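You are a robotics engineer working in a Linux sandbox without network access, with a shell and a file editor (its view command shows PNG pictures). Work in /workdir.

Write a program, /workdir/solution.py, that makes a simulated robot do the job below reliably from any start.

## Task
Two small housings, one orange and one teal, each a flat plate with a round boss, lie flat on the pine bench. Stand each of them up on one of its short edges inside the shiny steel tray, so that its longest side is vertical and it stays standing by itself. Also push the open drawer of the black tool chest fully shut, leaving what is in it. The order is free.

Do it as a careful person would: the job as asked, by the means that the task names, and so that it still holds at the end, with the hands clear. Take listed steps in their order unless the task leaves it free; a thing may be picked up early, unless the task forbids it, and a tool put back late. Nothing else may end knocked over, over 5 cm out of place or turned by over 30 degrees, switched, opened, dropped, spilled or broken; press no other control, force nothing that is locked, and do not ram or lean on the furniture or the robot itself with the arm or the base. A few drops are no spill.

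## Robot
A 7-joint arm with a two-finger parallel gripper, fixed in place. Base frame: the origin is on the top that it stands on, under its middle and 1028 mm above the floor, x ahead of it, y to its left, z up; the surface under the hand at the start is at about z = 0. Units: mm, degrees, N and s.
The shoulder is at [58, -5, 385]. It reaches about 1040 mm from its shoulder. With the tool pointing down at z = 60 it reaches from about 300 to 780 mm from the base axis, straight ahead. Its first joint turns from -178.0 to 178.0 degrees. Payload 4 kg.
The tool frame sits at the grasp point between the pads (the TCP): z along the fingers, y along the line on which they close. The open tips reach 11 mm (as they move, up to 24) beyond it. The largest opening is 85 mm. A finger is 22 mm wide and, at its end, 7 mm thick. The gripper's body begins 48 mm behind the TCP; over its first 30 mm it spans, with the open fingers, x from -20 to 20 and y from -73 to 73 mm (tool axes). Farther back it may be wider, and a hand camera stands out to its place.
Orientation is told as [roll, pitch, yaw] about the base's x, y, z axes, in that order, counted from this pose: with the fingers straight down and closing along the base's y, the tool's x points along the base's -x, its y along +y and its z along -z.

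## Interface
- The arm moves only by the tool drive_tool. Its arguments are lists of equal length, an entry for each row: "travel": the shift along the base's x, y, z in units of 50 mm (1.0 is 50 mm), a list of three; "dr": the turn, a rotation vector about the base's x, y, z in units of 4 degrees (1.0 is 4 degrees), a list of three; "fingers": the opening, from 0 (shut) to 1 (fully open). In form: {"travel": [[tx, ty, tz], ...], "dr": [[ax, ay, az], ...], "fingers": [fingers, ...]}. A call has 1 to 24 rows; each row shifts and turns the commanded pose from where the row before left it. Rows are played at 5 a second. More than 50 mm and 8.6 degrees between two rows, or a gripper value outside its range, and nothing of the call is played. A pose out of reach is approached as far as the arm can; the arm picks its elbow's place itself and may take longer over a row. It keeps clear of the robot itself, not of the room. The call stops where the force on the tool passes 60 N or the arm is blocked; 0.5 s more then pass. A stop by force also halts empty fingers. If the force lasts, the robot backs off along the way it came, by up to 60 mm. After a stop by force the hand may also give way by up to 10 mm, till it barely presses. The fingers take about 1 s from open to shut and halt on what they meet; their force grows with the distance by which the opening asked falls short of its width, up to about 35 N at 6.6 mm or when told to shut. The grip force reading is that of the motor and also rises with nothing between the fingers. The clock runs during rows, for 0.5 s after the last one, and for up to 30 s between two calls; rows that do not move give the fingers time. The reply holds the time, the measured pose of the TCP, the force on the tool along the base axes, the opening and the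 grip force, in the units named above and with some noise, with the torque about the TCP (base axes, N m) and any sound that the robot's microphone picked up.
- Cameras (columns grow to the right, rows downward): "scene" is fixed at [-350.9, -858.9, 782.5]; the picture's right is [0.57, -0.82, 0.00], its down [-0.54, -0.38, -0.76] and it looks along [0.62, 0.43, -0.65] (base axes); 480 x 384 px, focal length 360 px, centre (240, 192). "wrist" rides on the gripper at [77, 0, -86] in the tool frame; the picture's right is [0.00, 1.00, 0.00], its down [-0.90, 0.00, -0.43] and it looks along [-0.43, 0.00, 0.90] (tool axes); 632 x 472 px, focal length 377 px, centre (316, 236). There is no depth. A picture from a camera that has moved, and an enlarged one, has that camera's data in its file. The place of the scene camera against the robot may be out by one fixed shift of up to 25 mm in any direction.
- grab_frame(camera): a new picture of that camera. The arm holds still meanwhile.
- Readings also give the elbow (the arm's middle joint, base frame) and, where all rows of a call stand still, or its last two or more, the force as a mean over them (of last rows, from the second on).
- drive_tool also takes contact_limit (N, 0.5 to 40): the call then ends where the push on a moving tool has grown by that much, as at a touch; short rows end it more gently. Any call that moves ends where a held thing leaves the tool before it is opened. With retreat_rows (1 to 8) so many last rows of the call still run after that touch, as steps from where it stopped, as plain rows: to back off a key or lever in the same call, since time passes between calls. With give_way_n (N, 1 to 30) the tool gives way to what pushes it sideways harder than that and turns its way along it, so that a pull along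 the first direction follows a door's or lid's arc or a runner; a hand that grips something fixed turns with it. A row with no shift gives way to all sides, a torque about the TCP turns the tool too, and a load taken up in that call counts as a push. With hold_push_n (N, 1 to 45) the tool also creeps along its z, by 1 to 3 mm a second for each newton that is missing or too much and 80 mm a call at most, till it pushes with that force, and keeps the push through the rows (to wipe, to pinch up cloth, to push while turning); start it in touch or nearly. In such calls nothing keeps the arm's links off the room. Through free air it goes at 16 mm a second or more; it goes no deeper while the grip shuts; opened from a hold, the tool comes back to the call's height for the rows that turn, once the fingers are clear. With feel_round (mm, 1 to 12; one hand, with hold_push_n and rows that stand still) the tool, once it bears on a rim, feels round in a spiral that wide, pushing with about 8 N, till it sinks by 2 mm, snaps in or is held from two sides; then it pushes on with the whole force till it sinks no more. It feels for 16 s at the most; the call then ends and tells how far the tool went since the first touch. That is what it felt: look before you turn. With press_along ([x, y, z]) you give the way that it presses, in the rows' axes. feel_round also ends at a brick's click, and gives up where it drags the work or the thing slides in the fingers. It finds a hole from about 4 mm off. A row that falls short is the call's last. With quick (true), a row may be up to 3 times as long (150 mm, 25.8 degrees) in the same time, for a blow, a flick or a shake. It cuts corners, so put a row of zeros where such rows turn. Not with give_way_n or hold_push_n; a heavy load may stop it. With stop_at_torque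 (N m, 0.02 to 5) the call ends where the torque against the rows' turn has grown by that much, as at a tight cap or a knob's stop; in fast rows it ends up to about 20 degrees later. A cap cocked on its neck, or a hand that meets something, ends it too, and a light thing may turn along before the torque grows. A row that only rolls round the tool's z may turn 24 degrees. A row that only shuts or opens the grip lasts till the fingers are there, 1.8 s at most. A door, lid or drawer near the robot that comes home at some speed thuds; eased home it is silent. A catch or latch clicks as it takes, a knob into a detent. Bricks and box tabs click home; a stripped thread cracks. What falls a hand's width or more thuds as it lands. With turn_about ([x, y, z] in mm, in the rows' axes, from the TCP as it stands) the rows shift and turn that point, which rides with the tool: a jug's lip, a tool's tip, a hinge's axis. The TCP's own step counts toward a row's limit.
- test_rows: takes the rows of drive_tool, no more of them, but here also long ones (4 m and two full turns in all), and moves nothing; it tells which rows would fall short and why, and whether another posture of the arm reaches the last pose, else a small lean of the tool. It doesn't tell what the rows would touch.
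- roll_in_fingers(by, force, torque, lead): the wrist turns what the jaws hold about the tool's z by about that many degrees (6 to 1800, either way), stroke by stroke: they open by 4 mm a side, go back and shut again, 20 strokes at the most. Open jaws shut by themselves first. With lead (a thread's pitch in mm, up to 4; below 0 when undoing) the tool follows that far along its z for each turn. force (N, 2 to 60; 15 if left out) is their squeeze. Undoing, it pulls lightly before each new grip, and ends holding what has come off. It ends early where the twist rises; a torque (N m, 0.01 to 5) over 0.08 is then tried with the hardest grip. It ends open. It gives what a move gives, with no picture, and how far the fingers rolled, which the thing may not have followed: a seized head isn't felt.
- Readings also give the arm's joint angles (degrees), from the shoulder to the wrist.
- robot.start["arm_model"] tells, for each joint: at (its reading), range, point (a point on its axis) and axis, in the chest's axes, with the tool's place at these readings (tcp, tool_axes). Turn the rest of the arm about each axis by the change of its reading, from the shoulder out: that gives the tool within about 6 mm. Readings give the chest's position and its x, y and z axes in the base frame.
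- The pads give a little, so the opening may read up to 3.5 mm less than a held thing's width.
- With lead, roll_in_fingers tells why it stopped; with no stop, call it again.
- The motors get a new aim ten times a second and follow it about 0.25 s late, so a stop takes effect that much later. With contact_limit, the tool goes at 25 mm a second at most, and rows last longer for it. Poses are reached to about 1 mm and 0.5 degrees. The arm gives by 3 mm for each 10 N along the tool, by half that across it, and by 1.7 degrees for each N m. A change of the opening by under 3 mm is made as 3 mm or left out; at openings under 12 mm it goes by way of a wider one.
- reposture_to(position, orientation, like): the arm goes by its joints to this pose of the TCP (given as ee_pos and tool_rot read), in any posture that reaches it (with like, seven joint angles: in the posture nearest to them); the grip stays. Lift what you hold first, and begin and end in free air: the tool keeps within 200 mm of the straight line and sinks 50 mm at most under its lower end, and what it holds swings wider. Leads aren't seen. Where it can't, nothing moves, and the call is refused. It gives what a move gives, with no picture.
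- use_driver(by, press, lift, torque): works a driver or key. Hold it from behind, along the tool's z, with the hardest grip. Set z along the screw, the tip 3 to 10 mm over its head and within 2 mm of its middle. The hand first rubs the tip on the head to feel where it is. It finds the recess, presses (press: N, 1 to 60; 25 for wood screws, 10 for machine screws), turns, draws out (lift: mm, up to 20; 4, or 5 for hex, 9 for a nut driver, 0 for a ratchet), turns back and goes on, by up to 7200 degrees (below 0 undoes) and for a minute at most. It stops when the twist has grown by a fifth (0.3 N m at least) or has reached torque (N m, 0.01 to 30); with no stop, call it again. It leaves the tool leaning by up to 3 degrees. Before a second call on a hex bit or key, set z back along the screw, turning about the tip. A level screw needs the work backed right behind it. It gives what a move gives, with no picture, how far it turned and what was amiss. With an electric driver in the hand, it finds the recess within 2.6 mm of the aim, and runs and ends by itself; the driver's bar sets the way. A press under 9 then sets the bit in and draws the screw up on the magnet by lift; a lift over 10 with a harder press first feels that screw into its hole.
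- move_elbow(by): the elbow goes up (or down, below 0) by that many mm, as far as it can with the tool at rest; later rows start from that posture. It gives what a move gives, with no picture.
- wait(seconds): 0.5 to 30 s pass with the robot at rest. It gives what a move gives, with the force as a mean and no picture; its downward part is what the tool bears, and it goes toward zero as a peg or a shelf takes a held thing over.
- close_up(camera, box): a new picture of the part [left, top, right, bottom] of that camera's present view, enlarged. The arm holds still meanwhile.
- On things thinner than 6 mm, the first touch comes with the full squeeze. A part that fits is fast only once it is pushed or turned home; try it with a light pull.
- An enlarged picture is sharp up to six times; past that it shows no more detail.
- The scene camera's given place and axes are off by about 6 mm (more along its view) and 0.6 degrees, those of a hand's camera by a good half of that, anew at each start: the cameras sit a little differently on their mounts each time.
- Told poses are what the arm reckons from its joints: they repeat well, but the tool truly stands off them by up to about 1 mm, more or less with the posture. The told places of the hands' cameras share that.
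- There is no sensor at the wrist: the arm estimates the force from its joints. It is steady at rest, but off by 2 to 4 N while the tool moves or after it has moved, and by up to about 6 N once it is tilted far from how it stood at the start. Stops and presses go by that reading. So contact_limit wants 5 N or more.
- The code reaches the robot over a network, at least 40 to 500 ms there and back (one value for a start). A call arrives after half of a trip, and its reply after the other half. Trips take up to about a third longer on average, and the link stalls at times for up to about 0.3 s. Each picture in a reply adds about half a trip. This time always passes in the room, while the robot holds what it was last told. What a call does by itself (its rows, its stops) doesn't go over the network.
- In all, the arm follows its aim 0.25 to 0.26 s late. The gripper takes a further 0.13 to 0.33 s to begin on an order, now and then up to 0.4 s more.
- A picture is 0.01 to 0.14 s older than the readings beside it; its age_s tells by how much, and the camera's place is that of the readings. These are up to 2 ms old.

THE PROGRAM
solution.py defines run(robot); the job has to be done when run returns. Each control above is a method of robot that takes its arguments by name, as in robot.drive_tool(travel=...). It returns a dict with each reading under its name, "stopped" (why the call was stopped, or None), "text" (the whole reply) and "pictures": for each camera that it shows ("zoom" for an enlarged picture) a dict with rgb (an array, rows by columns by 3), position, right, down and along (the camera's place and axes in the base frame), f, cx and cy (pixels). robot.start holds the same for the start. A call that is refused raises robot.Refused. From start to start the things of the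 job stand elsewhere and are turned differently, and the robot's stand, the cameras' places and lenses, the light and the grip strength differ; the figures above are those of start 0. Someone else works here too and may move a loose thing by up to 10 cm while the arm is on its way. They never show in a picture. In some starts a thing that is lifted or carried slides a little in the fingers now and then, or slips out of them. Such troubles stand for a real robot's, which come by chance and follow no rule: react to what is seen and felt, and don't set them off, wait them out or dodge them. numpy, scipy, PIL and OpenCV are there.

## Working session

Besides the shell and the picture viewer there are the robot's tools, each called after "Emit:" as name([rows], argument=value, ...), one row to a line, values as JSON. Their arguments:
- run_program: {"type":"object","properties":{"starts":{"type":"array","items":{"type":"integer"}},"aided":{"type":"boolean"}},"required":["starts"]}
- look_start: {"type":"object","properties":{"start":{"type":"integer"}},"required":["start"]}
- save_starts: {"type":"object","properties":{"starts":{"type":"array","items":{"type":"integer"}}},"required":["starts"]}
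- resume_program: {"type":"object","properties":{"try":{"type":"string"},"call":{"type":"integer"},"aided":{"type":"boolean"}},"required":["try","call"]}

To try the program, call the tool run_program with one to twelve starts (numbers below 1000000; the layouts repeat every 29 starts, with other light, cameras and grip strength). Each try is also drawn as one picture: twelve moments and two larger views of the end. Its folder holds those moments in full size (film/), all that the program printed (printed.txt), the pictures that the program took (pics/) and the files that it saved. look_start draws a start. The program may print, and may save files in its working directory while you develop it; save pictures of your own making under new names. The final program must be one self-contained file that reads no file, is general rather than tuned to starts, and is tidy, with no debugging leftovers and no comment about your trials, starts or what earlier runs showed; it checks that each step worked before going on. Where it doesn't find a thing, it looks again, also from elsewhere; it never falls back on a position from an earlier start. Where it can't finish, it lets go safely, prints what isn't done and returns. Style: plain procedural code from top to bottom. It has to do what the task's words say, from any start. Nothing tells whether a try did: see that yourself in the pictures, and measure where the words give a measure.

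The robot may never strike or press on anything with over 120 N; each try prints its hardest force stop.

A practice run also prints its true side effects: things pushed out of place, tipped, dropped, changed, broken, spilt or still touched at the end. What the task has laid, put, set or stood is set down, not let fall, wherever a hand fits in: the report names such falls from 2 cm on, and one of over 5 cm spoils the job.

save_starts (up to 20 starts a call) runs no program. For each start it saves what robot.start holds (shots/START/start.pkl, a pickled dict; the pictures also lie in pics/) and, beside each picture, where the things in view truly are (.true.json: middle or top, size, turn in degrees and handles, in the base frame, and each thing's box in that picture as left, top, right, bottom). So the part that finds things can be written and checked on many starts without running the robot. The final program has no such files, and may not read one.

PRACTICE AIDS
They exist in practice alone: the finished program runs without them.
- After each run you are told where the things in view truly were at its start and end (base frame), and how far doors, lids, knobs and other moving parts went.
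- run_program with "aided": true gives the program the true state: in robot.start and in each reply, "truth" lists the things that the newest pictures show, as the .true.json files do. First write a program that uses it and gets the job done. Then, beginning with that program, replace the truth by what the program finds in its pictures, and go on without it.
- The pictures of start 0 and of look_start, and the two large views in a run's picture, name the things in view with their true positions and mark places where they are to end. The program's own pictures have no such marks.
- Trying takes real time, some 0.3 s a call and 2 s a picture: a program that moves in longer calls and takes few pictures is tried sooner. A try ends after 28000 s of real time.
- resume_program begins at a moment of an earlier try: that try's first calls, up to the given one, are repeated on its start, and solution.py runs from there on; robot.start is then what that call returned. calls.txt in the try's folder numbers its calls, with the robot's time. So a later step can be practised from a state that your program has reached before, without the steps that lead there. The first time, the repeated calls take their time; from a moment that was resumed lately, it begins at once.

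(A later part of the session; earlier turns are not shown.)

Emit:
run_program(starts=[4,16,26,2], aided=true)

```text
start 4: the program ran to its end; ended at 284 s after 127 calls; force stops 0; side effects: none; picture: runs/011_start4/film.png
truly, at the start (base frame, mm): orange printed housing middle [400.0, -124.0, 10.0], turned -52.0 degrees; screw tray top [552.0, -99.0, 4.0], turned -135.0 degrees; teal printed housing middle [277.0, 83.0, 10.0], turned -61.0 degrees; tool chest tape drawer middle [894.0, -422.0, 38.0], slid to 120.0 (shut 0.0, open 242.0); screw tray middle [552.0, -99.0, 20.0], turned -135.0 degrees; red tape roll middle [673.0, -261.0, 30.0], turned -43.0 degrees; orange tape roll middle [723.0, -321.0, 30.0], turned -46.0 degrees; tape measure middle [565.0, 142.0, 33.0], turned -105.0 degrees; forty grit flap disc middle [787.0, -208.0, 26.0], turned -44.0 degrees; blue tape roll middle [598.0, 277.0, 390.0], turned -48.0 degrees
truly, at the end (base frame, mm): orange printed housing middle [579.0, -68.0, 29.0], turned 54.0 degrees; screw tray top [552.0, -99.0, 4.0], turned -135.0 degrees; teal printed housing middle [550.0, -101.0, 29.0], turned 54.0 degrees; tool chest tape drawer middle [978.0, -337.0, 38.0], slid to 0.0 (shut 0.0, open 242.0); screw tray middle [552.0, -99.0, 20.0], turned -135.0 degrees; tape measure middle [565.0, 142.0, 33.0], turned -105.0 degrees; blue tape roll middle [598.0, 277.0, 390.0], turned -48.0 degrees
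truly, parts that move: tool chest tape drawer slides from 0 (shut) to 242 (open) mm: 120 at the start, -0 to 120 on the way, 0 at the end; tool chest driver drawer slides from 0 (shut) to 242 (open) mm: 0 at the start, 0 to 0 on the way, 0 at the end; tool chest bit drawer slides from 0 (shut) to 242 (open) mm: 0 at the start, 0 to 0 on the way, 0 at the end; tool chest wrench drawer slides from 0 (shut) to 242 (open) mm: 0 at the start, 0 to 0 on the way, 0 at the end; tool chest socket drawer slides from 0 (shut) to 242 (open) mm: 0 at the start, 0 to 0 on the way, 0 at the end
drawer True [np.True_, np.True_] 284.2

start 16: the program ran to its end; ended at 432 s after 200 calls; force stops 0; side effects: none; picture: runs/011_start16/film.png
truly, at the start (base frame, mm): orange printed housing middle [605.0, 188.0, 10.0], turned 114.0 degrees; screw tray top [481.0, -28.0, 4.0], turned -135.0 degrees; teal printed housing middle [375.0, 47.0, 10.0], turned 164.0 degrees; tool chest tape drawer middle [823.0, -351.0, 38.0], slid to 120.0 (shut 0.0, open 242.0); tape measure middle [495.0, 212.0, 33.0], turned -105.0 degrees; screw tray middle [481.0, -28.0, 20.0], turned -135.0 degrees; red tape roll middle [602.0, -190.0, 30.0], turned -43.0 degrees
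truly, at the end (base frame, mm): orange printed housing middle [547.0, -207.0, 10.0], turned -85.0 degrees; screw tray top [481.0, -28.0, 4.0], turned -135.0 degrees; teal printed housing middle [375.0, 47.0, 10.0], turned 164.0 degrees; tool chest tape drawer middle [908.0, -266.0, 38.0], slid to 0.0 (shut 0.0, open 242.0); screw tray middle [481.0, -28.0, 20.0], turned -135.0 degrees; tape measure middle [495.0, 212.0, 33.0], turned -105.0 degrees; pliers middle [283.0, 364.0, 8.0], turned -125.0 degrees
truly, parts that move: tool chest tape drawer slides from 0 (shut) to 242 (open) mm: 120 at the start, 0 to 120 on the way, 0 at the end; tool chest socket drawer slides from 0 (shut) to 242 (open) mm: 0 at the start, 0 to 0 on the way, 0 at the end; tool chest wrench drawer slides from 0 (shut) to 242 (open) mm: 0 at the start, 0 to 0 on the way, 0 at the end; tool chest bit drawer slides from 0 (shut) to 242 (open) mm: 0 at the start, 0 to 0 on the way, 0 at the end; tool chest driver drawer slides from 0 (shut) to 242 (open) mm: 0 at the start, 0 to 0 on the way, 0 at the end; tool chest lid turns from 0 (shut) to 80 (open) degrees: -0 at the start, -0 to -0 on the way, -0 at the end
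drawer True [False, False] 431.3

start 26: the program ran to its end; ended at 266 s after 126 calls; force stops 0; side effects: none; picture: runs/011_start26/film.png
truly, at the start (base frame, mm): orange printed housing middle [532.0, 144.0, 10.0], turned 29.0 degrees; screw tray top [445.0, -64.0, 4.0], turned -135.0 degrees; teal printed housing middle [347.0, 210.0, 10.0], turned -96.0 degrees; tool chest tape drawer middle [787.0, -386.0, 38.0], slid to 120.0 (shut 0.0, open 242.0); red tape roll middle [567.0, -226.0, 30.0], turned -43.0 degrees; screw tray middle [445.0, -64.0, 20.0], turned -135.0 degrees; orange tape roll middle [617.0, -286.0, 30.0], turned -46.0 degrees; tool chest socket drawer middle [877.0, -297.0, 254.0], slid to 0.0 (shut 0.0, open 242.0); yellow tape roll middle [673.0, -337.0, 30.0], turned -46.0 degrees; tool chest lid middle [913.0, -261.0, 362.0], turned to -0.0 degrees (shut 0.0, open 80.0); tape measure middle [459.0, 177.0, 33.0], turned -105.0 degrees; tool chest wrench drawer middle [877.0, -297.0, 204.0], slid to 0.0 (shut 0.0, open 242.0); sixty grit flap disc middle [770.0, -271.0, 26.0], turned -45.0 degrees; tool chest bit drawer middle [877.0, -297.0, 154.0], slid to 0.0 (shut 0.0, open 242.0)
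truly, at the end (base frame, mm): orange printed housing middle [472.0, -35.0, 29.0], turned 20.0 degrees; screw tray top [445.0, -64.0, 4.0], turned -135.0 degrees; teal printed housing middle [414.0, -90.0, 29.0], turned 76.0 degrees; tool chest tape drawer middle [872.0, -302.0, 38.0], slid to 0.0 (shut 0.0, open 242.0); screw tray middle [445.0, -64.0, 20.0], turned -135.0 degrees; tape measure middle [459.0, 177.0, 33.0], turned -105.0 degrees
truly, parts that move: tool chest tape drawer slides from 0 (shut) to 242 (open) mm: 120 at the start, -0 to 120 on the way, 0 at the end; tool chest socket drawer slides from 0 (shut) to 242 (open) mm: 0 at the start, 0 to 0 on the way, 0 at the end; tool chest lid turns from 0 (shut) to 80 (open) degrees: -0 at the start, -0 to -0 on the way, -0 at the end; tool chest wrench drawer slides from 0 (shut) to 242 (open) mm: 0 at the start, 0 to 0 on the way, 0 at the end; tool chest bit drawer slides from 0 (shut) to 242 (open) mm: 0 at the start, 0 to 0 on the way, 0 at the end; tool chest driver drawer slides from 0 (shut) to 242 (open) mm: 0 at the start, 0 to 0 on the way, 0 at the end
drawer True [np.True_, np.True_] 266.2

start 2: the program ran to its end; ended at 302 s after 150 calls; force stops 0; side effects: none; picture: runs/011_start2/film.png
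truly, at the start (base frame, mm): orange printed housing middle [78.0, 260.0, 10.0], turned 140.0 degrees; teal printed housing middle [529.0, 144.0, 10.0], turned -171.0 degrees; tool chest tape drawer middle [752.0, -280.0, 38.0], slid to 120.0 (shut 0.0, open 242.0); screw tray middle [410.0, 43.0, 20.0], turned -135.0 degrees; red tape roll middle [531.0, -119.0, 30.0], turned -43.0 degrees; tape measure middle [424.0, 283.0, 33.0], turned -105.0 degrees; tool chest lid middle [877.0, -155.0, 362.0], turned to -0.0 degrees (shut 0.0, open 80.0); orange tape roll middle [582.0, -180.0, 30.0], turned -46.0 degrees; tool chest socket drawer middle [841.0, -191.0, 254.0], slid to 0.0 (shut 0.0, open 242.0); tool chest wrench drawer middle [841.0, -191.0, 204.0], slid to 0.0 (shut 0.0, open 242.0); tool chest bit drawer middle [841.0, -191.0, 154.0], slid to 0.0 (shut 0.0, open 242.0)
truly, at the end (base frame, mm): orange printed housing middle [78.0, 260.0, 10.0], turned 140.0 degrees; screw tray top [410.0, 43.0, 4.0], turned -135.0 degrees; teal printed housing middle [529.0, 144.0, 10.0], turned -171.0 degrees; tool chest tape drawer middle [837.0, -195.0, 38.0], slid to 0.0 (shut 0.0, open 242.0); screw tray middle [410.0, 43.0, 20.0], turned -135.0 degrees; tape measure middle [424.0, 283.0, 33.0], turned -105.0 degrees
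truly, parts that move: tool chest tape drawer slides from 0 (shut) to 242 (open) mm: 120 at the start, -0 to 120 on the way, 0 at the end; tool chest lid turns from 0 (shut) to 80 (open) degrees: -0 at the start, -0 to -0 on the way, -0 at the end; tool chest socket drawer slides from 0 (shut) to 242 (open) mm: 0 at the start, 0 to 0 on the way, 0 at the end; tool chest wrench drawer slides from 0 (shut) to 242 (open) mm: 0 at the start, 0 to 0 on the way, 0 at the end; tool chest bit drawer slides from 0 (shut) to 242 (open) mm: 0 at the start, 0 to 0 on the way, 0 at the end; tool chest driver drawer slides from 0 (shut) to 242 (open) mm: 0 at the start, 0 to 0 on the way, 0 at the end
drawer True [np.False_, False] 302.3
```

```bash
cd /workdir; grep -v route runs/011_start16/log.txt | head -64 | cut -c1-110; echo ==; grep -v route runs/011_start2/log.txt | sed -n 5,34p | cut -c1-110
```

```text
23 chest err [-8.9 -7.   0.5] 0.0 now 120.0 120.0
23 tray err [1.5 1. ] 0.1 0.96
23 orange flat err [ 2.4  1.9 -0.1] -0.5 tilt 0 0.0 0.62 1.2 1.36
23 teal flat err [ 1.7  2.2 -0. ] -0.8 tilt 0 0.0 1.55
41 chest err [7.7 1.4 0.5] -0.2 now 120.0 112.75 0.74
57   at 40 -9.3
59   at 30 -10.1
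61   at 20 -9.0
61   SOUND heard: thud
63   at 10 -4.3
66 push 15.0 0.5 True [-5.2  3.8  1.2]
76 chest err [-2.   1.7  0.5] 0.2 now 0.0 0.0 0.77
88 orange flat err [1.3 1.4 0. ] -0.7 tilt 0 0.0 0.3
99 take orange 10 40.0 11.0 15 63.6
99 orange flat err [0.1 0.4 0. ] -0.5 tilt 0 0.0 0.17 hover
112   grip 0.0 19.3 [-1.6, 2.7, 3.4]
132 tray err [-1.  1.] -0.2 0.99
132 orange flat err [ 1.3 -0.2  0. ] -0.5 tilt 0 0.0 0.21
132 teal flat err [-0.9 -0.5 -0. ] -0.8 tilt 0 0.0 0.64
142 orange flat err [1.6 1.3 0. ] -0.8 tilt 0 0.0 0.21
157 take orange 14 50.0 11.0 -40 64.5
157 orange flat err [2.4 0.7 0.1] -0.8 tilt 0 0.0 0.36 hover
170   grip 49.9 23.6 [-2.8, 1.6, 0.9]
172   in hand [-3.1  0.2  0.8] [-0.  -3.3  0.1] 0.12 49.9
172 orange flat err [3.7 1.8 0.5] 0.2 tilt 0 3.2 0.12 held
172   STOP the held thing left the tool; the commanded pose is now the measured one
177   no way the held thing left the tool; the commanded pose is now the measured one
199 tray err [-1.5  1. ] -0.2 0.99
199 orange flat err [0.8 0.  0. ] 0.3 tilt 0 0.0 0.26
199 teal flat err [-0.9 -0.3 -0. ] -0.4 tilt 0 0.0 0.68
204 tray err [1.5 1. ] 0.1 0.96
204 orange flat err [0.9 0.4 0. ] 0.6 tilt 0 0.0 0.26
204 teal flat err [ 1.1  0.4 -0. ] -0.3 tilt 0 0.0 0.84
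214 take orange 26 50.0 11.0 0 69.3
214 orange flat err [0.4 1.3 0. ] 0.6 tilt 0 0.0 0.15 hover
226   grip 49.9 23.7 [-0.5, 0.8, 2.0]
228   in hand [-1.8 -0.1  0.7] [ 0.1 -1.4 -0.1] 0.05 49.9
228 orange flat err [ 1.3  1.7 -0.5] -0.3 tilt 0 1.4 0.05 held
233   STOP the held thing left the tool; the commanded pose is now the measured one
235   no way the held thing left the tool; the commanded pose is now the measured one
250 tray err [-1.5  1. ] -0.2 0.96
250 orange flat err [-0.1 -1.   0. ] -0.3 tilt 0 0.0 0.35
250 teal flat err [-1.  -0.3 -0. ] -0.3 tilt 0 0.0 0.67
256 tray err [-1.5 -1.5] -0.1 0.94
256 orange flat err [-0.   0.2  0. ] -0.8 tilt 0 0.0 0.36
256 teal flat err [-0.  -0.7 -0.1] 0.6 tilt 0 0.0 0.84
268 take orange 26 50.0 11.0 -40 63.4
268 orange flat err [1.8 1.4 0.1] 0.0 tilt 0 0.0 0.58 hover
281   grip 49.9 23.8 [-2.4, 2.0, 3.1]
283   in hand [-3.5 -1.   0.4] [-0.  -5.4  0.1] 0.26 49.9
283 orange flat err [2.2 0.1 2.3] -0.9 tilt 0 5.4 0.26 held
286   in hand [-5.7  0.1  0.3] [  0.1 -12.7  -0. ] 0.27 49.9
286 orange flat err [3.3 0.4 3.3] -0.6 tilt 0 12.8 0.27 held
286 set [-223. -121.    6.] -40 56.3
295   touch True [ 0.3 -0.1  0.2] [-1.4  0.8 -0.2] 49.9
310 tray err [-0.5  1.5] -0.6 1.0
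310 orange flat err [-0.6 -0.9  0. ] -0.4 tilt 0 0.0 0.19
310 teal flat err [-0.9 -0.4 -0. ] 1.2 tilt 0 0.0 0.65
323 orange flat err [ 0.8  0.9 -0. ] -0.2 tilt 0 0.0 0.26
323 teal edge err [ 0.3 -4.1 10. ] 0.3 tilt 0 90.0 0.49
339 take orange 24 40.0 11.0 55 74.8
339 orange flat err [ 0.2  0.1 -0. ] -0.2 tilt 0 0.0 0.14 hover
352   grip 40.0 23.3 [-2.7, 2.2, 2.0]
352   STOP stopped in row 8: the held thing left the tool; the commanded pose is now the measured one
==
39 chest err [ 5.8 -2.   0.5] 0.0 now 120.0 111.0 0.8
53   at 40 0.3
55   at 30 0.5
56   at 20 0.8
56   SOUND heard: thud
58   at 10 4.0
61 push 15.0 5.4 True [ 4.4 -1.6 -3. ]
70 chest err [-3.5  0.3  0.5] -0.2 now 0.0 4.0 0.81
87 orange stand err [ 22.6 332.5  15. ] -83.5 tilt 0 90.0 1.57
87 teal edge err [-85.1 412.3  10. ] -54.8 tilt 0 90.0 1.27 1.8 3.02
95 take orange 20 40.0 11.0 15 72.9
95 orange stand err [ 30.3 327.5  15. ] -88.4 tilt 0 90.0 1.06 hover
107   grip 0.0 14.8 [1.6, -0.9, 4.5]
122 tray err [-3.5 -1.5] -0.9 0.89
122 teal flat err [-4.3 -1.4 -0. ] 0.3 tilt 0 0.0 0.33
130 orange stand err [ 30.2 327.   15. ] 79.3 tilt 0 90.0 1.54
130 teal stand err [-325.1  249.2   15. ] 43.1 tilt 0 90.0 1.84 2.85
138 take orange 20 40.0 11.0 15 77.6
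138 orange stand err [ 35.8 323.9  15. ] 72.5 tilt 0 90.0 1.11 hover
151   grip 0.0 15.9 [1.1, -0.3, 4.0]
165 tray err [-3.5 -1.5] -0.9 0.84
165 teal flat err [-4.2 -1.4 -0. ] -0.0 tilt 0 0.0 0.36 3.58 4.16
172 orange edge err [ 82.  396.2  10. ] -38.7 tilt 0 90.0 1.29 1.51
172 teal stand err [-326.3  248.9   15. ] 45.1 tilt 0 90.0 1.67 3.17
182 tray err [-3. -2.] -0.9 0.83
182 teal flat err [-4.2 -1.4 -0. ] 0.1 tilt 0 0.0 0.41 3.98
191 orange edge err [ 75.9 392.2  10. ] -10.0 tilt 0 90.0 1.17 1.57
191 teal edge err [-209.7  541.8   10. ] -62.0 tilt 0 90.0 1.01 2.27
198 take orange 5 50.0 11.0 50 46.6
198 orange edge err [ 72.4 393.3  10. ] -4.7 tilt 0 90.0 1.53 hover
```

```bash
cd /workdir && ls && cat build.sh && wc -l src/*.py && cat src/p1_head.py src/p2_arm.py
```

```text
build.sh
dev.py
lib0.py
mont.py
pics
runs
shots
show.py
solution.py
src
start0
survey0.py
t1.py
t10.py
t11.py
t12.py
t13.py
t14.py
t15.py
t2.py
t3.py
t4.py
t5.py
t6.py
t7.py
t8.py
t9.py
tab.py
truth.py
v
cat src/p1_head.py src/p2_arm.py src/p3_vision.py src/p3b_track.py src/p4_plan.py src/p5_job.py src/p6_debug.py > dev.py
if [ "$1" = final ]; then grep -v '#DBG' dev.py > solution.py; else cp dev.py solution.py; fi
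   74 src/p1_head.py
  190 src/p2_arm.py
  367 src/p3_vision.py
   91 src/p3b_track.py
  288 src/p4_plan.py
  281 src/p5_job.py
   30 src/p6_debug.py
 1321 total
"""Shut the chest's drawer and stand both housings on a short edge in the tray.

A housing is gripped across its width with the hand leaning one way and is set down with the hand
leaning the other way, which turns it upright. Units are mm, degrees and N, in the base frame.
"""
import itertools

import cv2
import numpy as np
from scipy import ndimage, optimize
from scipy.sparse import csgraph
from scipy.spatial.transform import Rotation

# The robot.
FINGERS_DOWN = np.diag([-1.0, 1.0, -1.0])
FULL_OPENING = 85.0
PAD_HALF = 11.0
CAMERA_IN_TOOL = np.array([77.0, 0.0, -86.0])
CAMERA_LEAN = 25.5
CAMERA_OUTLINE = [(63.0, -89.0), (84.0, -80.0), (96.0, -103.0), (76.0, -113.0)]
HAND_BOXES = [((-53, -13, -120), (-31, 13, -81)), ((30, -46, -161), (74, 46, -135))]
ARM_RADIUS = 62.0
COLUMN_RADIUS = 75.0
CEILING = 930.0
JOINT_MARGIN = 8.0
STAND_BOXES = [((-100, -160, 0), (130, 205, 103)),
               ((-90, 122, 0), (-20, 188, 1000))]

# A housing, about the middle of its plate: x along its length, z toward the boss.
PLATE_HALF = np.array([25.0, 20.0, 6.0])
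PLATE_CHAMFER = 1.2
BOSS_RADIUS = 10.0
BOSS_TOP = 14.0
HOUSING_HIGH = np.array([PLATE_HALF[0], PLATE_HALF[1], BOSS_TOP])
COLOURS = ("orange", "teal")

# The tray, about the middle of its foot: x along its length.
TRAY_HALF = np.array([85.0, 65.0])
TRAY_ROUNDING = 20.0
TRAY_RIM = 40.0
TRAY_FLOOR = 4.0

# The chest, about the foot of its front corner on the robot's side: x into it, y away from it.
# The wall, its pegboard, the shelf and the hooks fill all that lies beyond their nearest corners.
CHEST_HEIGHT = 375.0
DRAWER_SIDE_Y = -16.0
DRAWER_TRAVEL = 242.0
PANEL_X, PANEL_FOOT, PANEL_TOP = -9.0, 16.0, 88.0
HANDLE_X, HANDLE_Z, HANDLE_RADIUS = -36.0, 73.5, 8.5
UPPER_HANDLES_Z = (123.5, 173.5, 223.5, 273.5)
WALL_X = 352.0
WALL_CORNERS = [(WALL_X, -3000, -3000), (332, 55, 270), (222, 290, 360), (240, 55, 480)]

# The ground plan of the loose things on the bench.
PLAN_CELL = 4.0
PLAN_AXIS = np.arange(-900.0, 900.1, PLAN_CELL)
PLAN_LEVELS = np.arange(5.0, 80.0, 10.0)

# How the work is done.
SWEEP_PLACE = (400.0, 0.0, 460.0)
SWEEPS = ((-72.0, -36.0, 0.0, 36.0, 72.0), (-105.0, -54.0, -18.0, 18.0, 54.0, 105.0))
MISFIT_LIMIT = 2.0
HOVER = np.array([0.0, 0.0, 75.0])
GRIP_TILTS = (-45.0, -40.0, -35.0, -15.0, 0.0, 15.0, 45.0, 50.0, 55.0)
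GRIP_OFFSET = 9.0
FINGER_GAPS = (11.0, 6.0)
RELEASE_GAP = 7.0
PUSH_RUN_UP = 45.0
PUSH_LIMITS = (15.0, 28.0, 40.0)
FLUSH = 6.0

arm = {"camera_shift": np.zeros(3)}
world = {"chest": None, "drawer": 0.0, "tray": None, "housings": {}, "held": None, "grip": None,
         "heights": None, "clutter": None}


# ---------------------------------------------------------------- geometry

def turn(axis, degrees):
    return Rotation.from_euler(axis, degrees, degrees=True).as_matrix()


def angle_between(axes_a, axes_b):
    return np.degrees(Rotation.from_matrix(axes_a @ axes_b.T).magnitude())


def tool_axes(heading, tilt):
    """Tool axes with the camera on the side of heading; tilt > 0 leans the fingers that way."""
    return turn("z", heading + 180.0) @ turn("y", tilt) @ FINGERS_DOWN


def from_frame(frame, points):
    """Base coordinates of points given in an upright frame (x, y, yaw)."""
    return np.asarray(points, float) @ turn("z", frame[2]).T + [frame[0], frame[1], 0.0]


def to_frame(frame, points):
    return (np.asarray(points, float) - [frame[0], frame[1], 0.0]) @ turn("z", frame[2])


def corners(low, high):
    return np.array(list(itertools.product(*zip(low, high))), float)


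def box_distance(points, low, high):
    beyond = np.maximum(np.asarray(low) - points, points - np.asarray(high))
    return np.linalg.norm(np.maximum(beyond, 0.0), axis=-1) + np.minimum(beyond.max(axis=-1), 0.0)


# ---------------------------------------------------------------- kinematics

def read_pose(reply):
    return np.array(reply["ee_pos"], float), turn("xyz", reply["tool_rot"]) @ FINGERS_DOWN


def load_arm(start):
    model = start["arm_model"]
    chest_axes = np.array(start["chest axes"], float)
    axes = np.array(model["axis"]) @ chest_axes
    arm["axes"] = axes / np.linalg.norm(axes, axis=1, keepdims=True)
    arm["points"] = np.array(model["point"]) @ chest_axes + start["chest position"]
    arm["at"] = np.array(model["at"], float)
    arm["range"] = np.array(model["range"], float)
    arm["start_pose"] = arm["aim"] = read_pose(start)
    arm["reply"] = start
    arm["opening"] = FULL_OPENING


def forward(postures):
    """TCP, tool axes, joint points and joint axes for each row of joint angles."""
    angles = np.radians(np.atleast_2d(postures) - arm["at"])
    rotation = np.tile(np.eye(3), (len(angles), 1, 1))
    shift = np.zeros((len(angles), 3))
    points, axes = [], []
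    for point, axis, angle in zip(arm["points"], arm["axes"], angles.T):
        points.append(rotation @ point + shift)
        axes.append(rotation @ axis)
        rotation = rotation @ Rotation.from_rotvec(angle[:, None] * axis).as_matrix()
        shift = points[-1] - rotation @ point
    tcp, tool = arm["start_pose"]
    return rotation @ tcp + shift, rotation @ tool, np.stack(points, 1), np.stack(axes, 1)


def converge(postures, tcps, tools, rounds, swivel=None):
    """Smallest joint changes that reach the poses; with swivel, the third joint is held there."""
    postures = np.array(postures, float)
    for _ in range(rounds + 1):
        tcp, tool, points, axes = forward(postures)
        error = np.hstack([(tcps - tcp) / 300.0,
                           Rotation.from_matrix(tools @ tool.transpose(0, 2, 1)).as_rotvec()])
        jacobian = np.concatenate([np.cross(axes, tcp[:, None] - points) / 300.0, axes], axis=2)
        if swivel is not None:
            jacobian[:, 2] = 0.0
        normal = jacobian.transpose(0, 2, 1) @ jacobian + 1e-4 * np.eye(6)
        step = np.degrees(jacobian @ np.linalg.solve(normal, error[..., None]))[..., 0]
        postures += step / np.maximum(1.0, np.abs(step).max(axis=1, keepdims=True) / 20.0)
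        if swivel is not None:
            postures[:, 2] += np.clip(swivel - postures[:, 2], -8.0, 8.0)
    return postures, np.linalg.norm(error, axis=1) < 2e-3


def joint_margin(postures):
    """Degrees to the nearest joint limit or to the stretched wrist."""
    margin = np.minimum(postures - arm["range"][:, 0], arm["range"][:, 1] - postures)
    margin[..., 3] = np.minimum(margin[..., 3] * 2.0, postures[..., 3] - 10.0)
    return np.minimum(margin.min(axis=-1), np.abs(postures[..., 5]))


def find_postures(tcps, tools, swivels=(0.0, -30.0, 30.0)):
    """Elbow-up postures for the poses, and for each of them the index of its pose."""
    points = arm["points"]
    upper, fore = np.linalg.norm(points[3] - points[1]), np.linalg.norm(points[5] - points[3])
    offset = tcps - np.linalg.norm(arm["start_pose"][0] - points[5]) * tools[:, :, 2] - points[1]
    reach = np.clip(np.linalg.norm(offset, axis=1), upper - fore + 1.0, upper + fore - 1.0)
    seeds = np.zeros((len(tcps), 7))
    seeds[:, 0] = np.degrees(np.arctan2(offset[:, 1], offset[:, 0]))
    seeds[:, 1] = np.degrees(np.arctan2(np.hypot(offset[:, 0], offset[:, 1]), offset[:, 2])
                             - np.arccos((reach**2 + upper**2 - fore**2) / (2 * reach * upper)))
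    seeds[:, 3] = np.degrees(np.arccos((reach**2 - upper**2 - fore**2) / (2 * upper * fore)))
    _, tool, _, axes = forward(seeds)
    wrist = np.stack([np.cross(axes[:, 5], axes[:, 4]), axes[:, 5], axes[:, 4]], axis=2)
    rest = wrist.transpose(0, 2, 1) @ tools @ tool.transpose(0, 2, 1) @ wrist
    seeds[:, 4] = np.degrees(np.arctan2(rest[:, 1, 2], rest[:, 0, 2]))
    seeds[:, 5] = np.degrees(np.arccos(np.clip(rest[:, 2, 2], -1.0, 1.0)))
    seeds[:, 6] = np.degrees(np.arctan2(rest[:, 2, 1], -rest[:, 2, 0]))
    seeds[:, 6] *= np.sign(axes[0, 4] @ axes[0, 6])

    index = np.tile(np.arange(len(tcps)), len(swivels))
    postures, reached = converge(seeds[index], tcps[index], tools[index], 14,
                                 np.repeat(swivels, len(tcps)))
    flipped = postures * [1, 1, 1, 1, 1, -1, 1] + [0, 0, 0, 0, 180, 0, 180]
    postures = (np.vstack([postures, flipped]) + 180.0) % 360.0 - 180.0
    usable = np.tile(reached, 2) & (joint_margin(postures) > JOINT_MARGIN)
    return postures[usable], np.tile(index, 2)[usable]


# ---------------------------------------------------------------- motion

def posture_now():
    return np.array(arm["reply"]["joint angles"], float)


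def note(reply, aim):
    """Remember the reply and the commanded pose, which a stop resets to where the tool is."""
    for line in reply["text"].splitlines(): #DBG
        if "sound" in line.lower() or "heard" in line.lower(): dbg("  SOUND", line[:150]) #DBG
    if reply["stopped"] and "as much as was asked" not in reply["stopped"]: dbg("  STOP", reply["stopped"][:150]) #DBG
    pose = read_pose(reply)
    on_course = np.linalg.norm(pose[0] - aim[0]) < 15.0 and angle_between(pose[1], aim[1]) < 5.0
    arrived = on_course and not reply["stopped"]
    arm["reply"], arm["aim"] = reply, aim if arrived else pose
    return arrived


def slide(robot, tcp, tool=None, step=25.0, **options):
    """Move the tool along a straight line, step mm a row. True if it got there."""
    tcp_from, tool_from = arm["aim"]
    shift = np.asarray(tcp, float) - tcp_from
    spin = Rotation.from_matrix((tool_from if tool is None else tool) @ tool_from.T)
    spin = spin.as_rotvec(degrees=True)
    count = int(max(np.linalg.norm(shift) / step, np.linalg.norm(spin) / 5.0)) + 1
    for done in range(0, count, 24):
        rows = min(24, count - done)
        reply = robot.drive_tool(travel=[(shift / count / 50.0).tolist()] * rows,
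                                 dr=[(spin / count / 4.0).tolist()] * rows,
                                 fingers=[arm["opening"] / FULL_OPENING] * rows, **options)
        share = (done + rows) / count
        turned = Rotation.from_rotvec(spin * share, degrees=True).as_matrix()
        if not note(reply, (tcp_from + shift * share, turned @ tool_from)):
            return False
    return True


def hold_still(robot, rows=2):
    """Stand still for some rows and give the mean force on the tool."""
    reply = robot.drive_tool(travel=[[0.0] * 3] * rows, dr=[[0.0] * 3] * rows,
                             fingers=[arm["opening"] / FULL_OPENING] * rows)
    note(reply, arm["aim"])
    return np.array(reply["ft_force"], float)


def set_fingers(robot, opening):
    arm["opening"] = float(np.clip(opening, 0.0, FULL_OPENING))
    hold_still(robot, 7)
    return arm["reply"]["width"]


def swing(robot, posture):
    """Go by the joints, in legs short enough to keep to the checked path. True if it got there."""
    origin = posture_now()
    legs = int((np.abs(posture - origin) / [50, 30, 60, 40, 70, 50, 110]).max()) + 1
    for leg in range(1, legs + 1):
        waypoint = origin + (posture - origin) * leg / legs
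        tcp, tool = (part[0] for part in forward(waypoint)[:2])
        angles = Rotation.from_matrix(tool @ FINGERS_DOWN.T).as_euler("xyz", degrees=True)
        try:
            reply = robot.reposture_to(position=tcp.tolist(), orientation=angles.tolist(),
                                       like=waypoint.tolist())
        except robot.Refused:
            dbg("  REFUSED", np.round(origin), np.round(waypoint)) #DBG
            return False
        if not note(reply, (tcp, tool)):
            return False
    return True
```

```bash
cd /workdir && cat src/p3_vision.py
```

```text
# ---------------------------------------------------------------- the hand's shape

def tip_reach(opening):
    """How far the finger tips stand out beyond the TCP."""
    return np.sqrt(57.0**2 - (opening / 2.0 - 5.5) ** 2) - 33.0


def finger_boxes(opening):
    """Pad, finger, knuckle and outer link on the tool's +y side."""
    tip, side = tip_reach(opening), opening / 2.0
    return [((-PAD_HALF, side, tip - 38), (PAD_HALF, side + 7, tip)),
            ((-9, side + 7, tip - 38), (9, side + 13, tip - 7)),
            ((-15, side, tip - 58), (15, side + 31, tip - 39)),
            ((-19, 10, -92), (19, 61 + opening / 7.0, tip - 58))]


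# ---------------------------------------------------------------- pictures

def project(view, points):
    """Pixel places of points, and their depths."""
    offset = np.asarray(points, float) - view["position"]
    depth = offset @ view["along"]
    across = np.stack([offset @ view["right"], offset @ view["down"]], axis=-1)
    centre = [view["cx"] - 0.5, view["cy"] - 0.5]
    return centre + view["f"] * across / np.maximum(depth, 5.0)[..., None], depth


def cast(view, pixel, height):
    """The point at this height that a pixel shows."""
    ray = (view["along"] + (pixel[0] + 0.5 - view["cx"]) / view["f"] * view["right"]
           + (pixel[1] + 0.5 - view["cy"]) / view["f"] * view["down"])
    return view["position"] + ray * (height - view["position"][2]) / min(ray[2], -1e-3)


def sample(view, layer, points):
    """Values of a picture's layer at points; 0 outside the picture."""
    pixels, depth = project(view, points)
    values = ndimage.map_coordinates(view[layer], [pixels[..., 1], pixels[..., 0]], order=1)
    return np.where(depth > 20.0, values, 0.0)


def step_across(view, layer, pairs):
    """By how much a layer is greater at the first points than at the second, where both show."""
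    values = sample(view, layer, pairs)
    return (values[0] - values[1]) * sample(view, "open", pairs).min(axis=0)


def ramp(values, low, high):
    return np.clip((values - low) / (high - low), 0.0, 1.0)


def analyse(picture, hand=None):
    """Add layers to a picture: what is open to view, bright, bench, orange or teal."""
    view = dict(picture, picture=picture, hand=hand)
    red, green, blue = cv2.split(cv2.GaussianBlur(view["rgb"].astype(np.float32), (0, 0), 0.8))
    value = np.maximum(np.maximum(red, green), np.maximum(blue, 1.0))
    hidden = np.zeros(value.shape, np.uint8)
    if hand is not None:
        tcp, tool, opening = hand
        view["position"] = picture["position"] + tool @ arm["camera_shift"]
        for (low, high), side in itertools.product(finger_boxes(opening), (1, -1)):
            pixels = project(view, tcp + corners(low, high) * [1, side, 1] @ tool.T)[0]
            cv2.fillConvexPoly(hidden, cv2.convexHull(pixels.astype(np.int32)), 1)
        hidden = cv2.dilate(hidden, np.ones((9, 9), np.uint8))
    view["open"] = 1.0 - hidden.astype(np.float32)

    warmth = ((red + green) / 2.0 - blue) / value
    redness = (red - green) / value
    woody = (warmth > 0.1) & (np.abs(redness - 0.08) < 0.12) & (value > 90.0)
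    level = np.median(value[woody]) if woody.any() else 200.0
    usual_warmth = np.percentile(warmth[woody], 65) if woody.any() else 0.2
    least_warmth = np.clip(usual_warmth - 0.115, 0.06, 0.18) * (1.0 - 0.7 * ramp(value, 245.0, 254.0))
    wood = (ramp(warmth - least_warmth, -0.03, 0.03) * ramp(value / level, 0.35, 0.55)
            * ramp(-redness, -0.3, -0.22) * ramp(redness, -0.14, -0.08))
    glare = ramp(np.minimum(np.minimum(red, green), blue), 235.0, 248.0)
    view["wood"] = (wood - (1.0 - wood) * (1.0 - glare)) * view["open"]
    view["taken"] = np.where(view["wood"] < -0.3, 1.0, -1.0).astype(np.float32) * view["open"]
    view["bright"] = ramp(value / level, 0.15, 0.85)
    crimson = (redness > 0.35) & (red - green > 0.88 * (red - blue))
    view["orange"] = (red - green - 0.3 * (red - blue) > 0.085 * (value + 30.0)) & ~crimson
    view["teal"] = (green - red > 0.08 * (value + 30.0)) & (np.abs(green - blue) < 0.6 * (green - red))
    return view


def calibrate_camera(views):
    """Work out from the edges of the open pads where the hand's camera truly sits."""
    tip, side = tip_reach(FULL_OPENING), FULL_OPENING / 2.0
    edges = [((PAD_HALF, side + 1.2, tip - back), (0, 1, 0)) for back in range(6, 36, 3)]
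    edges += [((-PAD_HALF, side, tip - back), (-1.5, 0, 0)) for back in range(6, 36, 3)]
    edges += [((x, side, tip), (0, 0, 1.5)) for x in range(-6, 7, 2)]
    edges += [((PAD_HALF, side + y, tip - 37.5), (0, 0, 1)) for y in range(2, 7)]
    points, brighter = (np.vstack([part, part * [1, -1, 1]]) for part in np.array(edges, float).swapaxes(0, 1))

    def contrast(shift, gap):
        pairs = np.stack([points + gap * brighter, points - gap * brighter]) - shift
        values = sum(sample(view, "bright", view["hand"][0] + pairs @ view["hand"][1].T) for view in views)
        return (values[0] - values[1]).sum()

    shift = max(itertools.product(np.arange(-7.5, 7.6, 1.5), repeat=3), key=lambda trial: contrast(trial, 1.5))
    arm["camera_shift"] = arm["camera_shift"] + climb(lambda trial: contrast(trial, 0.4), shift, [0.6] * 3, 3)


def look(robot):
    reply = robot.grab_frame(camera="wrist")
    dbg_truth(reply, True) #DBG
    return analyse(reply["pictures"]["wrist"], (*read_pose(arm["reply"]), arm["reply"]["width"]))


def ground_grid(axis, height):
    x, y = np.meshgrid(axis, axis, indexing="ij")
    return np.stack([x, y, np.full_like(x, height)], axis=-1)


def wood_plan(views, axis, height):
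    """Seen from above at this height: 1 where the views show bench, -1 where something else."""
    grid = ground_grid(axis, height)
    shown = np.array([sample(view, "wood", grid) for view in views])
    plan = shown.sum(axis=0) / np.maximum(np.abs(shown).sum(axis=0), 1.0)
    plan[box_distance(grid, *STAND_BOXES[0]) < 40.0] = 0.0
    return plan.astype(np.float32)


def match_plan(plan, axis, pattern, radius, yaws):
    """Best score and frame for a pattern, a function of x and y that gives the plan's values."""
    cell = axis[1] - axis[0]
    count = int(radius / cell)
    patch = ground_grid(np.arange(-count, count + 1) * cell, 0.0)
    best = (-np.inf, None)
    for yaw in yaws:
        local = to_frame((0.0, 0.0, yaw), patch)
        kernel = pattern(local[..., 0], local[..., 1]).astype(np.float32)
        scores = cv2.filter2D(plan, -1, kernel / np.abs(kernel).sum(), borderType=cv2.BORDER_CONSTANT)
        row, column = np.unravel_index(scores.argmax(), scores.shape)
        if scores[row, column] > best[0]:
            best = (scores[row, column], np.array([axis[row], axis[column], yaw]))
    return best


def climb(score, guess, steps, rounds):
    """Maximise a score by trying each neighbour on a grid that gets finer."""
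    best = np.array(guess, float)
    moves = np.array(list(itertools.product((0, -1, 1), repeat=len(best)))) * steps
    for level in range(rounds):
        for _ in range(4):
            trials = best + moves / 2**level
            choice = int(np.argmax([score(trial) for trial in trials]))
            best = trials[choice]
            if choice == 0:
                break
    return best


# ---------------------------------------------------------------- the tray

def rim_distance(x, y):
    """Signed distance from the tray's outline, in its own frame."""
    beyond_x = np.abs(x) - TRAY_HALF[0] + TRAY_ROUNDING
    beyond_y = np.abs(y) - TRAY_HALF[1] + TRAY_ROUNDING
    return (np.hypot(np.maximum(beyond_x, 0.0), np.maximum(beyond_y, 0.0))
            + np.minimum(np.maximum(beyond_x, beyond_y), 0.0) - TRAY_ROUNDING)


def rim_points(outward):
    bearing = np.radians(np.arange(2.0, 360.0, 4.0))
    way = np.stack([np.cos(bearing), np.sin(bearing)], axis=1)
    points = way * 80.0
    for _ in range(8):
        points -= way * (rim_distance(*points.T) - outward)[:, None]
    return np.column_stack([points, np.full(len(points), TRAY_RIM)])


def fit_tray(views, guess):
    """The tray's frame near a guess, and how clearly its rim parts steel from bench there."""
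    def contrast(frame, outer, inner):
        pairs = from_frame(frame, np.stack([outer, inner]))
        return sum(step_across(view, "wood", pairs).sum() for view in views)

    frame = guess
    for gap, step in ((9.0, 4.0), (2.5, 2.0)):
        rings = rim_points(gap), rim_points(-gap - 1.0)
        frame = climb(lambda trial: contrast(trial, *rings), frame, [step, step, step * 0.7], 3)
    seen = sum(sample(view, "open", from_frame(frame, rim_points(0.0))).sum() for view in views)
    return frame, contrast(frame, rim_points(5.0), rim_points(-5.0)) / max(2.0 * seen, 60.0)


def find_tray(views, known):
    """The tray's frame, or None; it is sought round its known place, if there is one."""
    def pattern(x, y):
        distance = rim_distance(x, y)
        return ((distance > 2) & (distance < 20)) * 1.0 - (distance < -2) * np.where(distance > -20, 1.0, 0.3)

    axis = PLAN_AXIS[::2]
    plan = wood_plan(views, axis, TRAY_RIM)
    plan[furniture_distance(ground_grid(axis, 20.0)) < 0.0] = 0.0
    if known is not None:
        plan[np.linalg.norm(to_frame(known, ground_grid(axis, 0.0)), axis=-1) > 250.0] = 0.0
    guess = match_plan(plan, axis, pattern, 130.0, np.arange(0.0, 180.0, 6.0))[1]
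    frame, contrast = fit_tray(views, guess)
    return frame if contrast > 0.35 else None


# ---------------------------------------------------------------- the chest

def chest_pattern(drawer):
    """The bench round the near corner of the chest and of its drawer, and along the wall."""
    def pattern(x, y):
        tongue = np.maximum(PANEL_X - drawer - x, y - DRAWER_SIDE_Y)
        outside = np.minimum(np.minimum(np.maximum(-x, y), tongue), WALL_X - x)
        near = (y > -250.0) & (y < 500.0) & (x < WALL_X + 100.0)
        return near * np.sign(outside) * np.where(np.abs(outside) < 70.0, 1.0, 0.25 * (outside < 200.0))
    return pattern


def find_chest(views, scene):
    """The chest's rough frame and how far its drawer is out; no frame if it does not show."""
    axis = np.arange(-1400.0, 1400.1, 12.0)
    plan = wood_plan(views, axis, 5.0)
    plan = np.where(plan != 0.0, plan, 0.5 * wood_plan([scene], axis, 5.0))
    yaw = match_plan(plan, axis, chest_pattern(DRAWER_TRAVEL / 2), 680.0, np.arange(0.0, 360.0, 4.0))[1][2]
    trials = [(*match_plan(plan, axis, chest_pattern(drawer), 680.0, yaw + np.arange(-4.0, 4.1, 1.0)), drawer)
              for drawer in np.arange(0.0, DRAWER_TRAVEL, 20.0)]
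    score, frame, drawer = max(trials, key=lambda trial: trial[0])
    return (frame, drawer) if score > 0.6 else (None, 0.0)


def chest_probes():
    """Pairs of a bright and a dark point on the chest's body, and on its drawer when shut."""
    body, drawer = [], []
    for y in np.arange(-450.0, -40.0, 15.0):
        for gap in (-1.25 * HANDLE_RADIUS, 1.25 * HANDLE_RADIUS):
            body += [[(HANDLE_X, y, z), (HANDLE_X + gap, y, z + gap)] for z in UPPER_HANDLES_Z]
            drawer.append([(HANDLE_X, y, HANDLE_Z), (HANDLE_X + gap, y, HANDLE_Z + gap)])
        drawer.append([(PANEL_X - 3.0, y, PANEL_FOOT - 3.0), (PANEL_X, y, PANEL_FOOT + 5.0)])
    for z, x in itertools.product(UPPER_HANDLES_Z, (-18.0, -23.0, -28.0)):
        body.append([(x, DRAWER_SIDE_Y - 13.0, z), (x, DRAWER_SIDE_Y + 2.0, z)])
    body += [[(x, 6.0, 0.0), (x, 0.0, 6.0)] for x in np.arange(10.0, 200.0, 12.0)]
    return np.swapaxes(body, 0, 1), np.swapaxes(drawer, 0, 1)


def fit_chest(views, frame):
    """Chest frame, drawer opening and contrast, from views of the front; the guess may be rough."""
    body_pairs, drawer_pairs = chest_probes()

    def probes(trial):
        body, front, side, yaw = trial
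        pairs = np.concatenate([body_pairs + [body, side, 0], drawer_pairs + [front, side, 0]], axis=1)
        return from_frame(frame + [0.0, 0.0, yaw], pairs)

    def contrast(trial):
        return sum(step_across(view, "bright", probes(trial)).sum() for view in views)

    starts = []
    for yaw in (-3.0, -1.5, 0.0, 1.5, 3.0):
        body = max(np.arange(-48.0, 49.0, 4.0), key=lambda x: contrast([x, -DRAWER_TRAVEL, 0.0, yaw]))
        front = max(body - np.arange(0.0, DRAWER_TRAVEL, 4.0), key=lambda x: contrast([body, x, 0.0, yaw]))
        side = max(np.arange(-60.0, 61.0, 4.0), key=lambda y: contrast([body, front, y, yaw]))
        starts.append([body, front, side, yaw])
    body, front, side, yaw = best = climb(contrast, max(starts, key=contrast), [3.0, 3.0, 3.0, 0.6], 3)
    origin = from_frame(frame + [0.0, 0.0, yaw], [body, side, 0.0])
    seen = sum(sample(view, "open", probes(best)[0]).sum() for view in views)
    return np.r_[origin[:2], frame[2] + yaw], body - front, contrast(best) / max(seen, 200.0)


def furniture_distance(points):
    """Distance from the chest with its drawer and handles, and from the wall with what hangs on it."""
    if world["chest"] is None:
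        return np.full(points.shape[:-1], np.inf)
    local = to_frame(world["chest"], points)
    front = HANDLE_X - HANDLE_RADIUS
    far = 3000.0
    boxes = [((0, -far, -far), (far, 0, CHEST_HEIGHT)),
             ((front, -far, 110), (0, DRAWER_SIDE_Y, CHEST_HEIGHT - 30)),
             ((front - world["drawer"], -far, -far), (0, DRAWER_SIDE_Y, PANEL_TOP))]
    boxes += [(corner, (far, far, far)) for corner in WALL_CORNERS]
    return np.min([box_distance(local, low, high) for low, high in boxes], axis=0)


# ---------------------------------------------------------------- the housings

def housing_shape():
    """Points whose hulls are the plate, with its edges eased, and the boss."""
    plate = np.vstack([corners(-half, half) for half in PLATE_HALF - PLATE_CHAMFER * (1.0 - np.eye(3))])
    bearing = np.radians(np.arange(0.0, 360.0, 30.0))
    ring = BOSS_RADIUS * np.stack([np.cos(bearing), np.sin(bearing), np.zeros(len(bearing))], axis=1)
    return plate, np.vstack([ring + [0.0, 0.0, height] for height in (PLATE_HALF[2], BOSS_TOP)])


HOUSING_SHAPE = housing_shape()


def housing_points(pose):
    return pose[0] + np.vstack(HOUSING_SHAPE) @ pose[1].T


def find_blobs(view, colour, brightness=0.25):
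    """Middle pixel, outline and area of each patch of a colour that is brighter than a reflection."""
    mask = (view[colour] * view["open"] * (view["bright"] > brightness)).astype(np.uint8)
    mask = cv2.morphologyEx(cv2.morphologyEx(mask, cv2.MORPH_CLOSE, np.ones((3, 3))), cv2.MORPH_OPEN, np.ones((5, 5)))
    inside = cv2.erode(view["open"], np.ones((5, 5)), borderValue=0.0)
    blobs = []
    for contour in cv2.findContours(mask, cv2.RETR_EXTERNAL, cv2.CHAIN_APPROX_NONE)[0]:
        outline = contour[:, 0]
        clear = inside[outline[:, 1], outline[:, 0]] > 0.5
        if cv2.contourArea(contour) > 60.0 and clear.mean() > 0.4:
            points = outline[clear].astype(float)
            blobs.append({"view": view, "middle": outline.mean(axis=0), "whole": clear.mean() > 0.95,
                          "outline": points[::len(points) // 120 + 1], "area": cv2.contourArea(contour)})
    return blobs


def hull_distance(blob, points):
    """How far, in mm, each point of a blob's outline lies outside the picture of a convex body."""
    pixels, depth = project(blob["view"], points)
    hull = pixels[cv2.convexHull(pixels.astype(np.float32), returnPoints=False)[:, 0]]
    sides = np.roll(hull, -1, axis=0) - hull
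    normals = sides[:, ::-1] * [1.0, -1.0] / (np.linalg.norm(sides, axis=1, keepdims=True) + 1e-9)
    outside = (blob["outline"] @ normals.T - (hull * normals).sum(axis=1)).max(axis=1)
    return outside * max(depth.mean(), 50.0) / blob["view"]["f"]


def outline_misfit(blob, pose):
    """Misfit of a blob's outline to a housing in this pose. Faces seen aslant may lack its colour."""
    plate, boss = HOUSING_SHAPE
    sight = (blob["view"]["position"] - pose[0]) @ pose[1]
    main = np.abs(sight).argmax()
    face = plate[plate[:, main] * sight[main] > 0.0]
    whole, front, knob = (hull_distance(blob, pose[0] + part @ pose[1].T) for part in (plate, face, boss))
    whole = np.minimum(whole, knob)
    return np.where(whole > 0.0, whole, 0.25 * whole + 0.75 * np.minimum(front, 0.0))


def fit_pose(blobs, pose, shift_give, turn_give, basis=np.eye(3)):
    """Pose that explains the outlines and its misfit; it may give by so much in the basis' axes."""
    def moved(change):
        spin = Rotation.from_rotvec(basis @ (change[3:] * turn_give), degrees=True).as_matrix()
        return pose[0] + basis @ (change[:3] * shift_give), spin @ pose[1]

    def misfits(change):
        return np.concatenate([outline_misfit(blob, moved(change)) for blob in blobs])

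    def residuals(change):
        errors = misfits(change)
        return np.r_[np.sign(errors) * np.sqrt(np.log1p(errors**2)), change]

    change = optimize.least_squares(residuals, np.zeros(6), max_nfev=25, ftol=1e-3).x
    return moved(change), np.minimum(np.abs(misfits(change)), 5.0).mean()


def floor_height(point):
    if world["tray"] is not None and rim_distance(*to_frame(world["tray"], point)[:2]) < 0.0:
        return TRAY_FLOOR
    return 0.0


def fit_resting(blobs):
    """Best pose of a housing that rests on one of its faces, and its misfit."""
    trials = []
    for rest, height in ((np.eye(3), PLATE_HALF[2]), (turn("x", 180), BOSS_TOP),
                         (turn("x", 90), PLATE_HALF[1]), (turn("y", 90), PLATE_HALF[0])):
        height += floor_height(cast(blobs[0]["view"], blobs[0]["middle"], height))
        middle = np.mean([cast(blob["view"], blob["middle"], height) for blob in blobs], axis=0)
        poses = [(middle, turn("z", yaw) @ rest) for yaw in range(0, 360 if height > 19 else 180, 15)]
        poses.sort(key=lambda pose: sum(np.abs(outline_misfit(blob, pose)).mean() for blob in blobs))
        trials += [fit_pose(blobs, pose, [30.0, 30.0, 0.1], [0.01, 0.01, 40.0]) for pose in poses[:2]]
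    return min(trials, key=lambda trial: trial[1])
```

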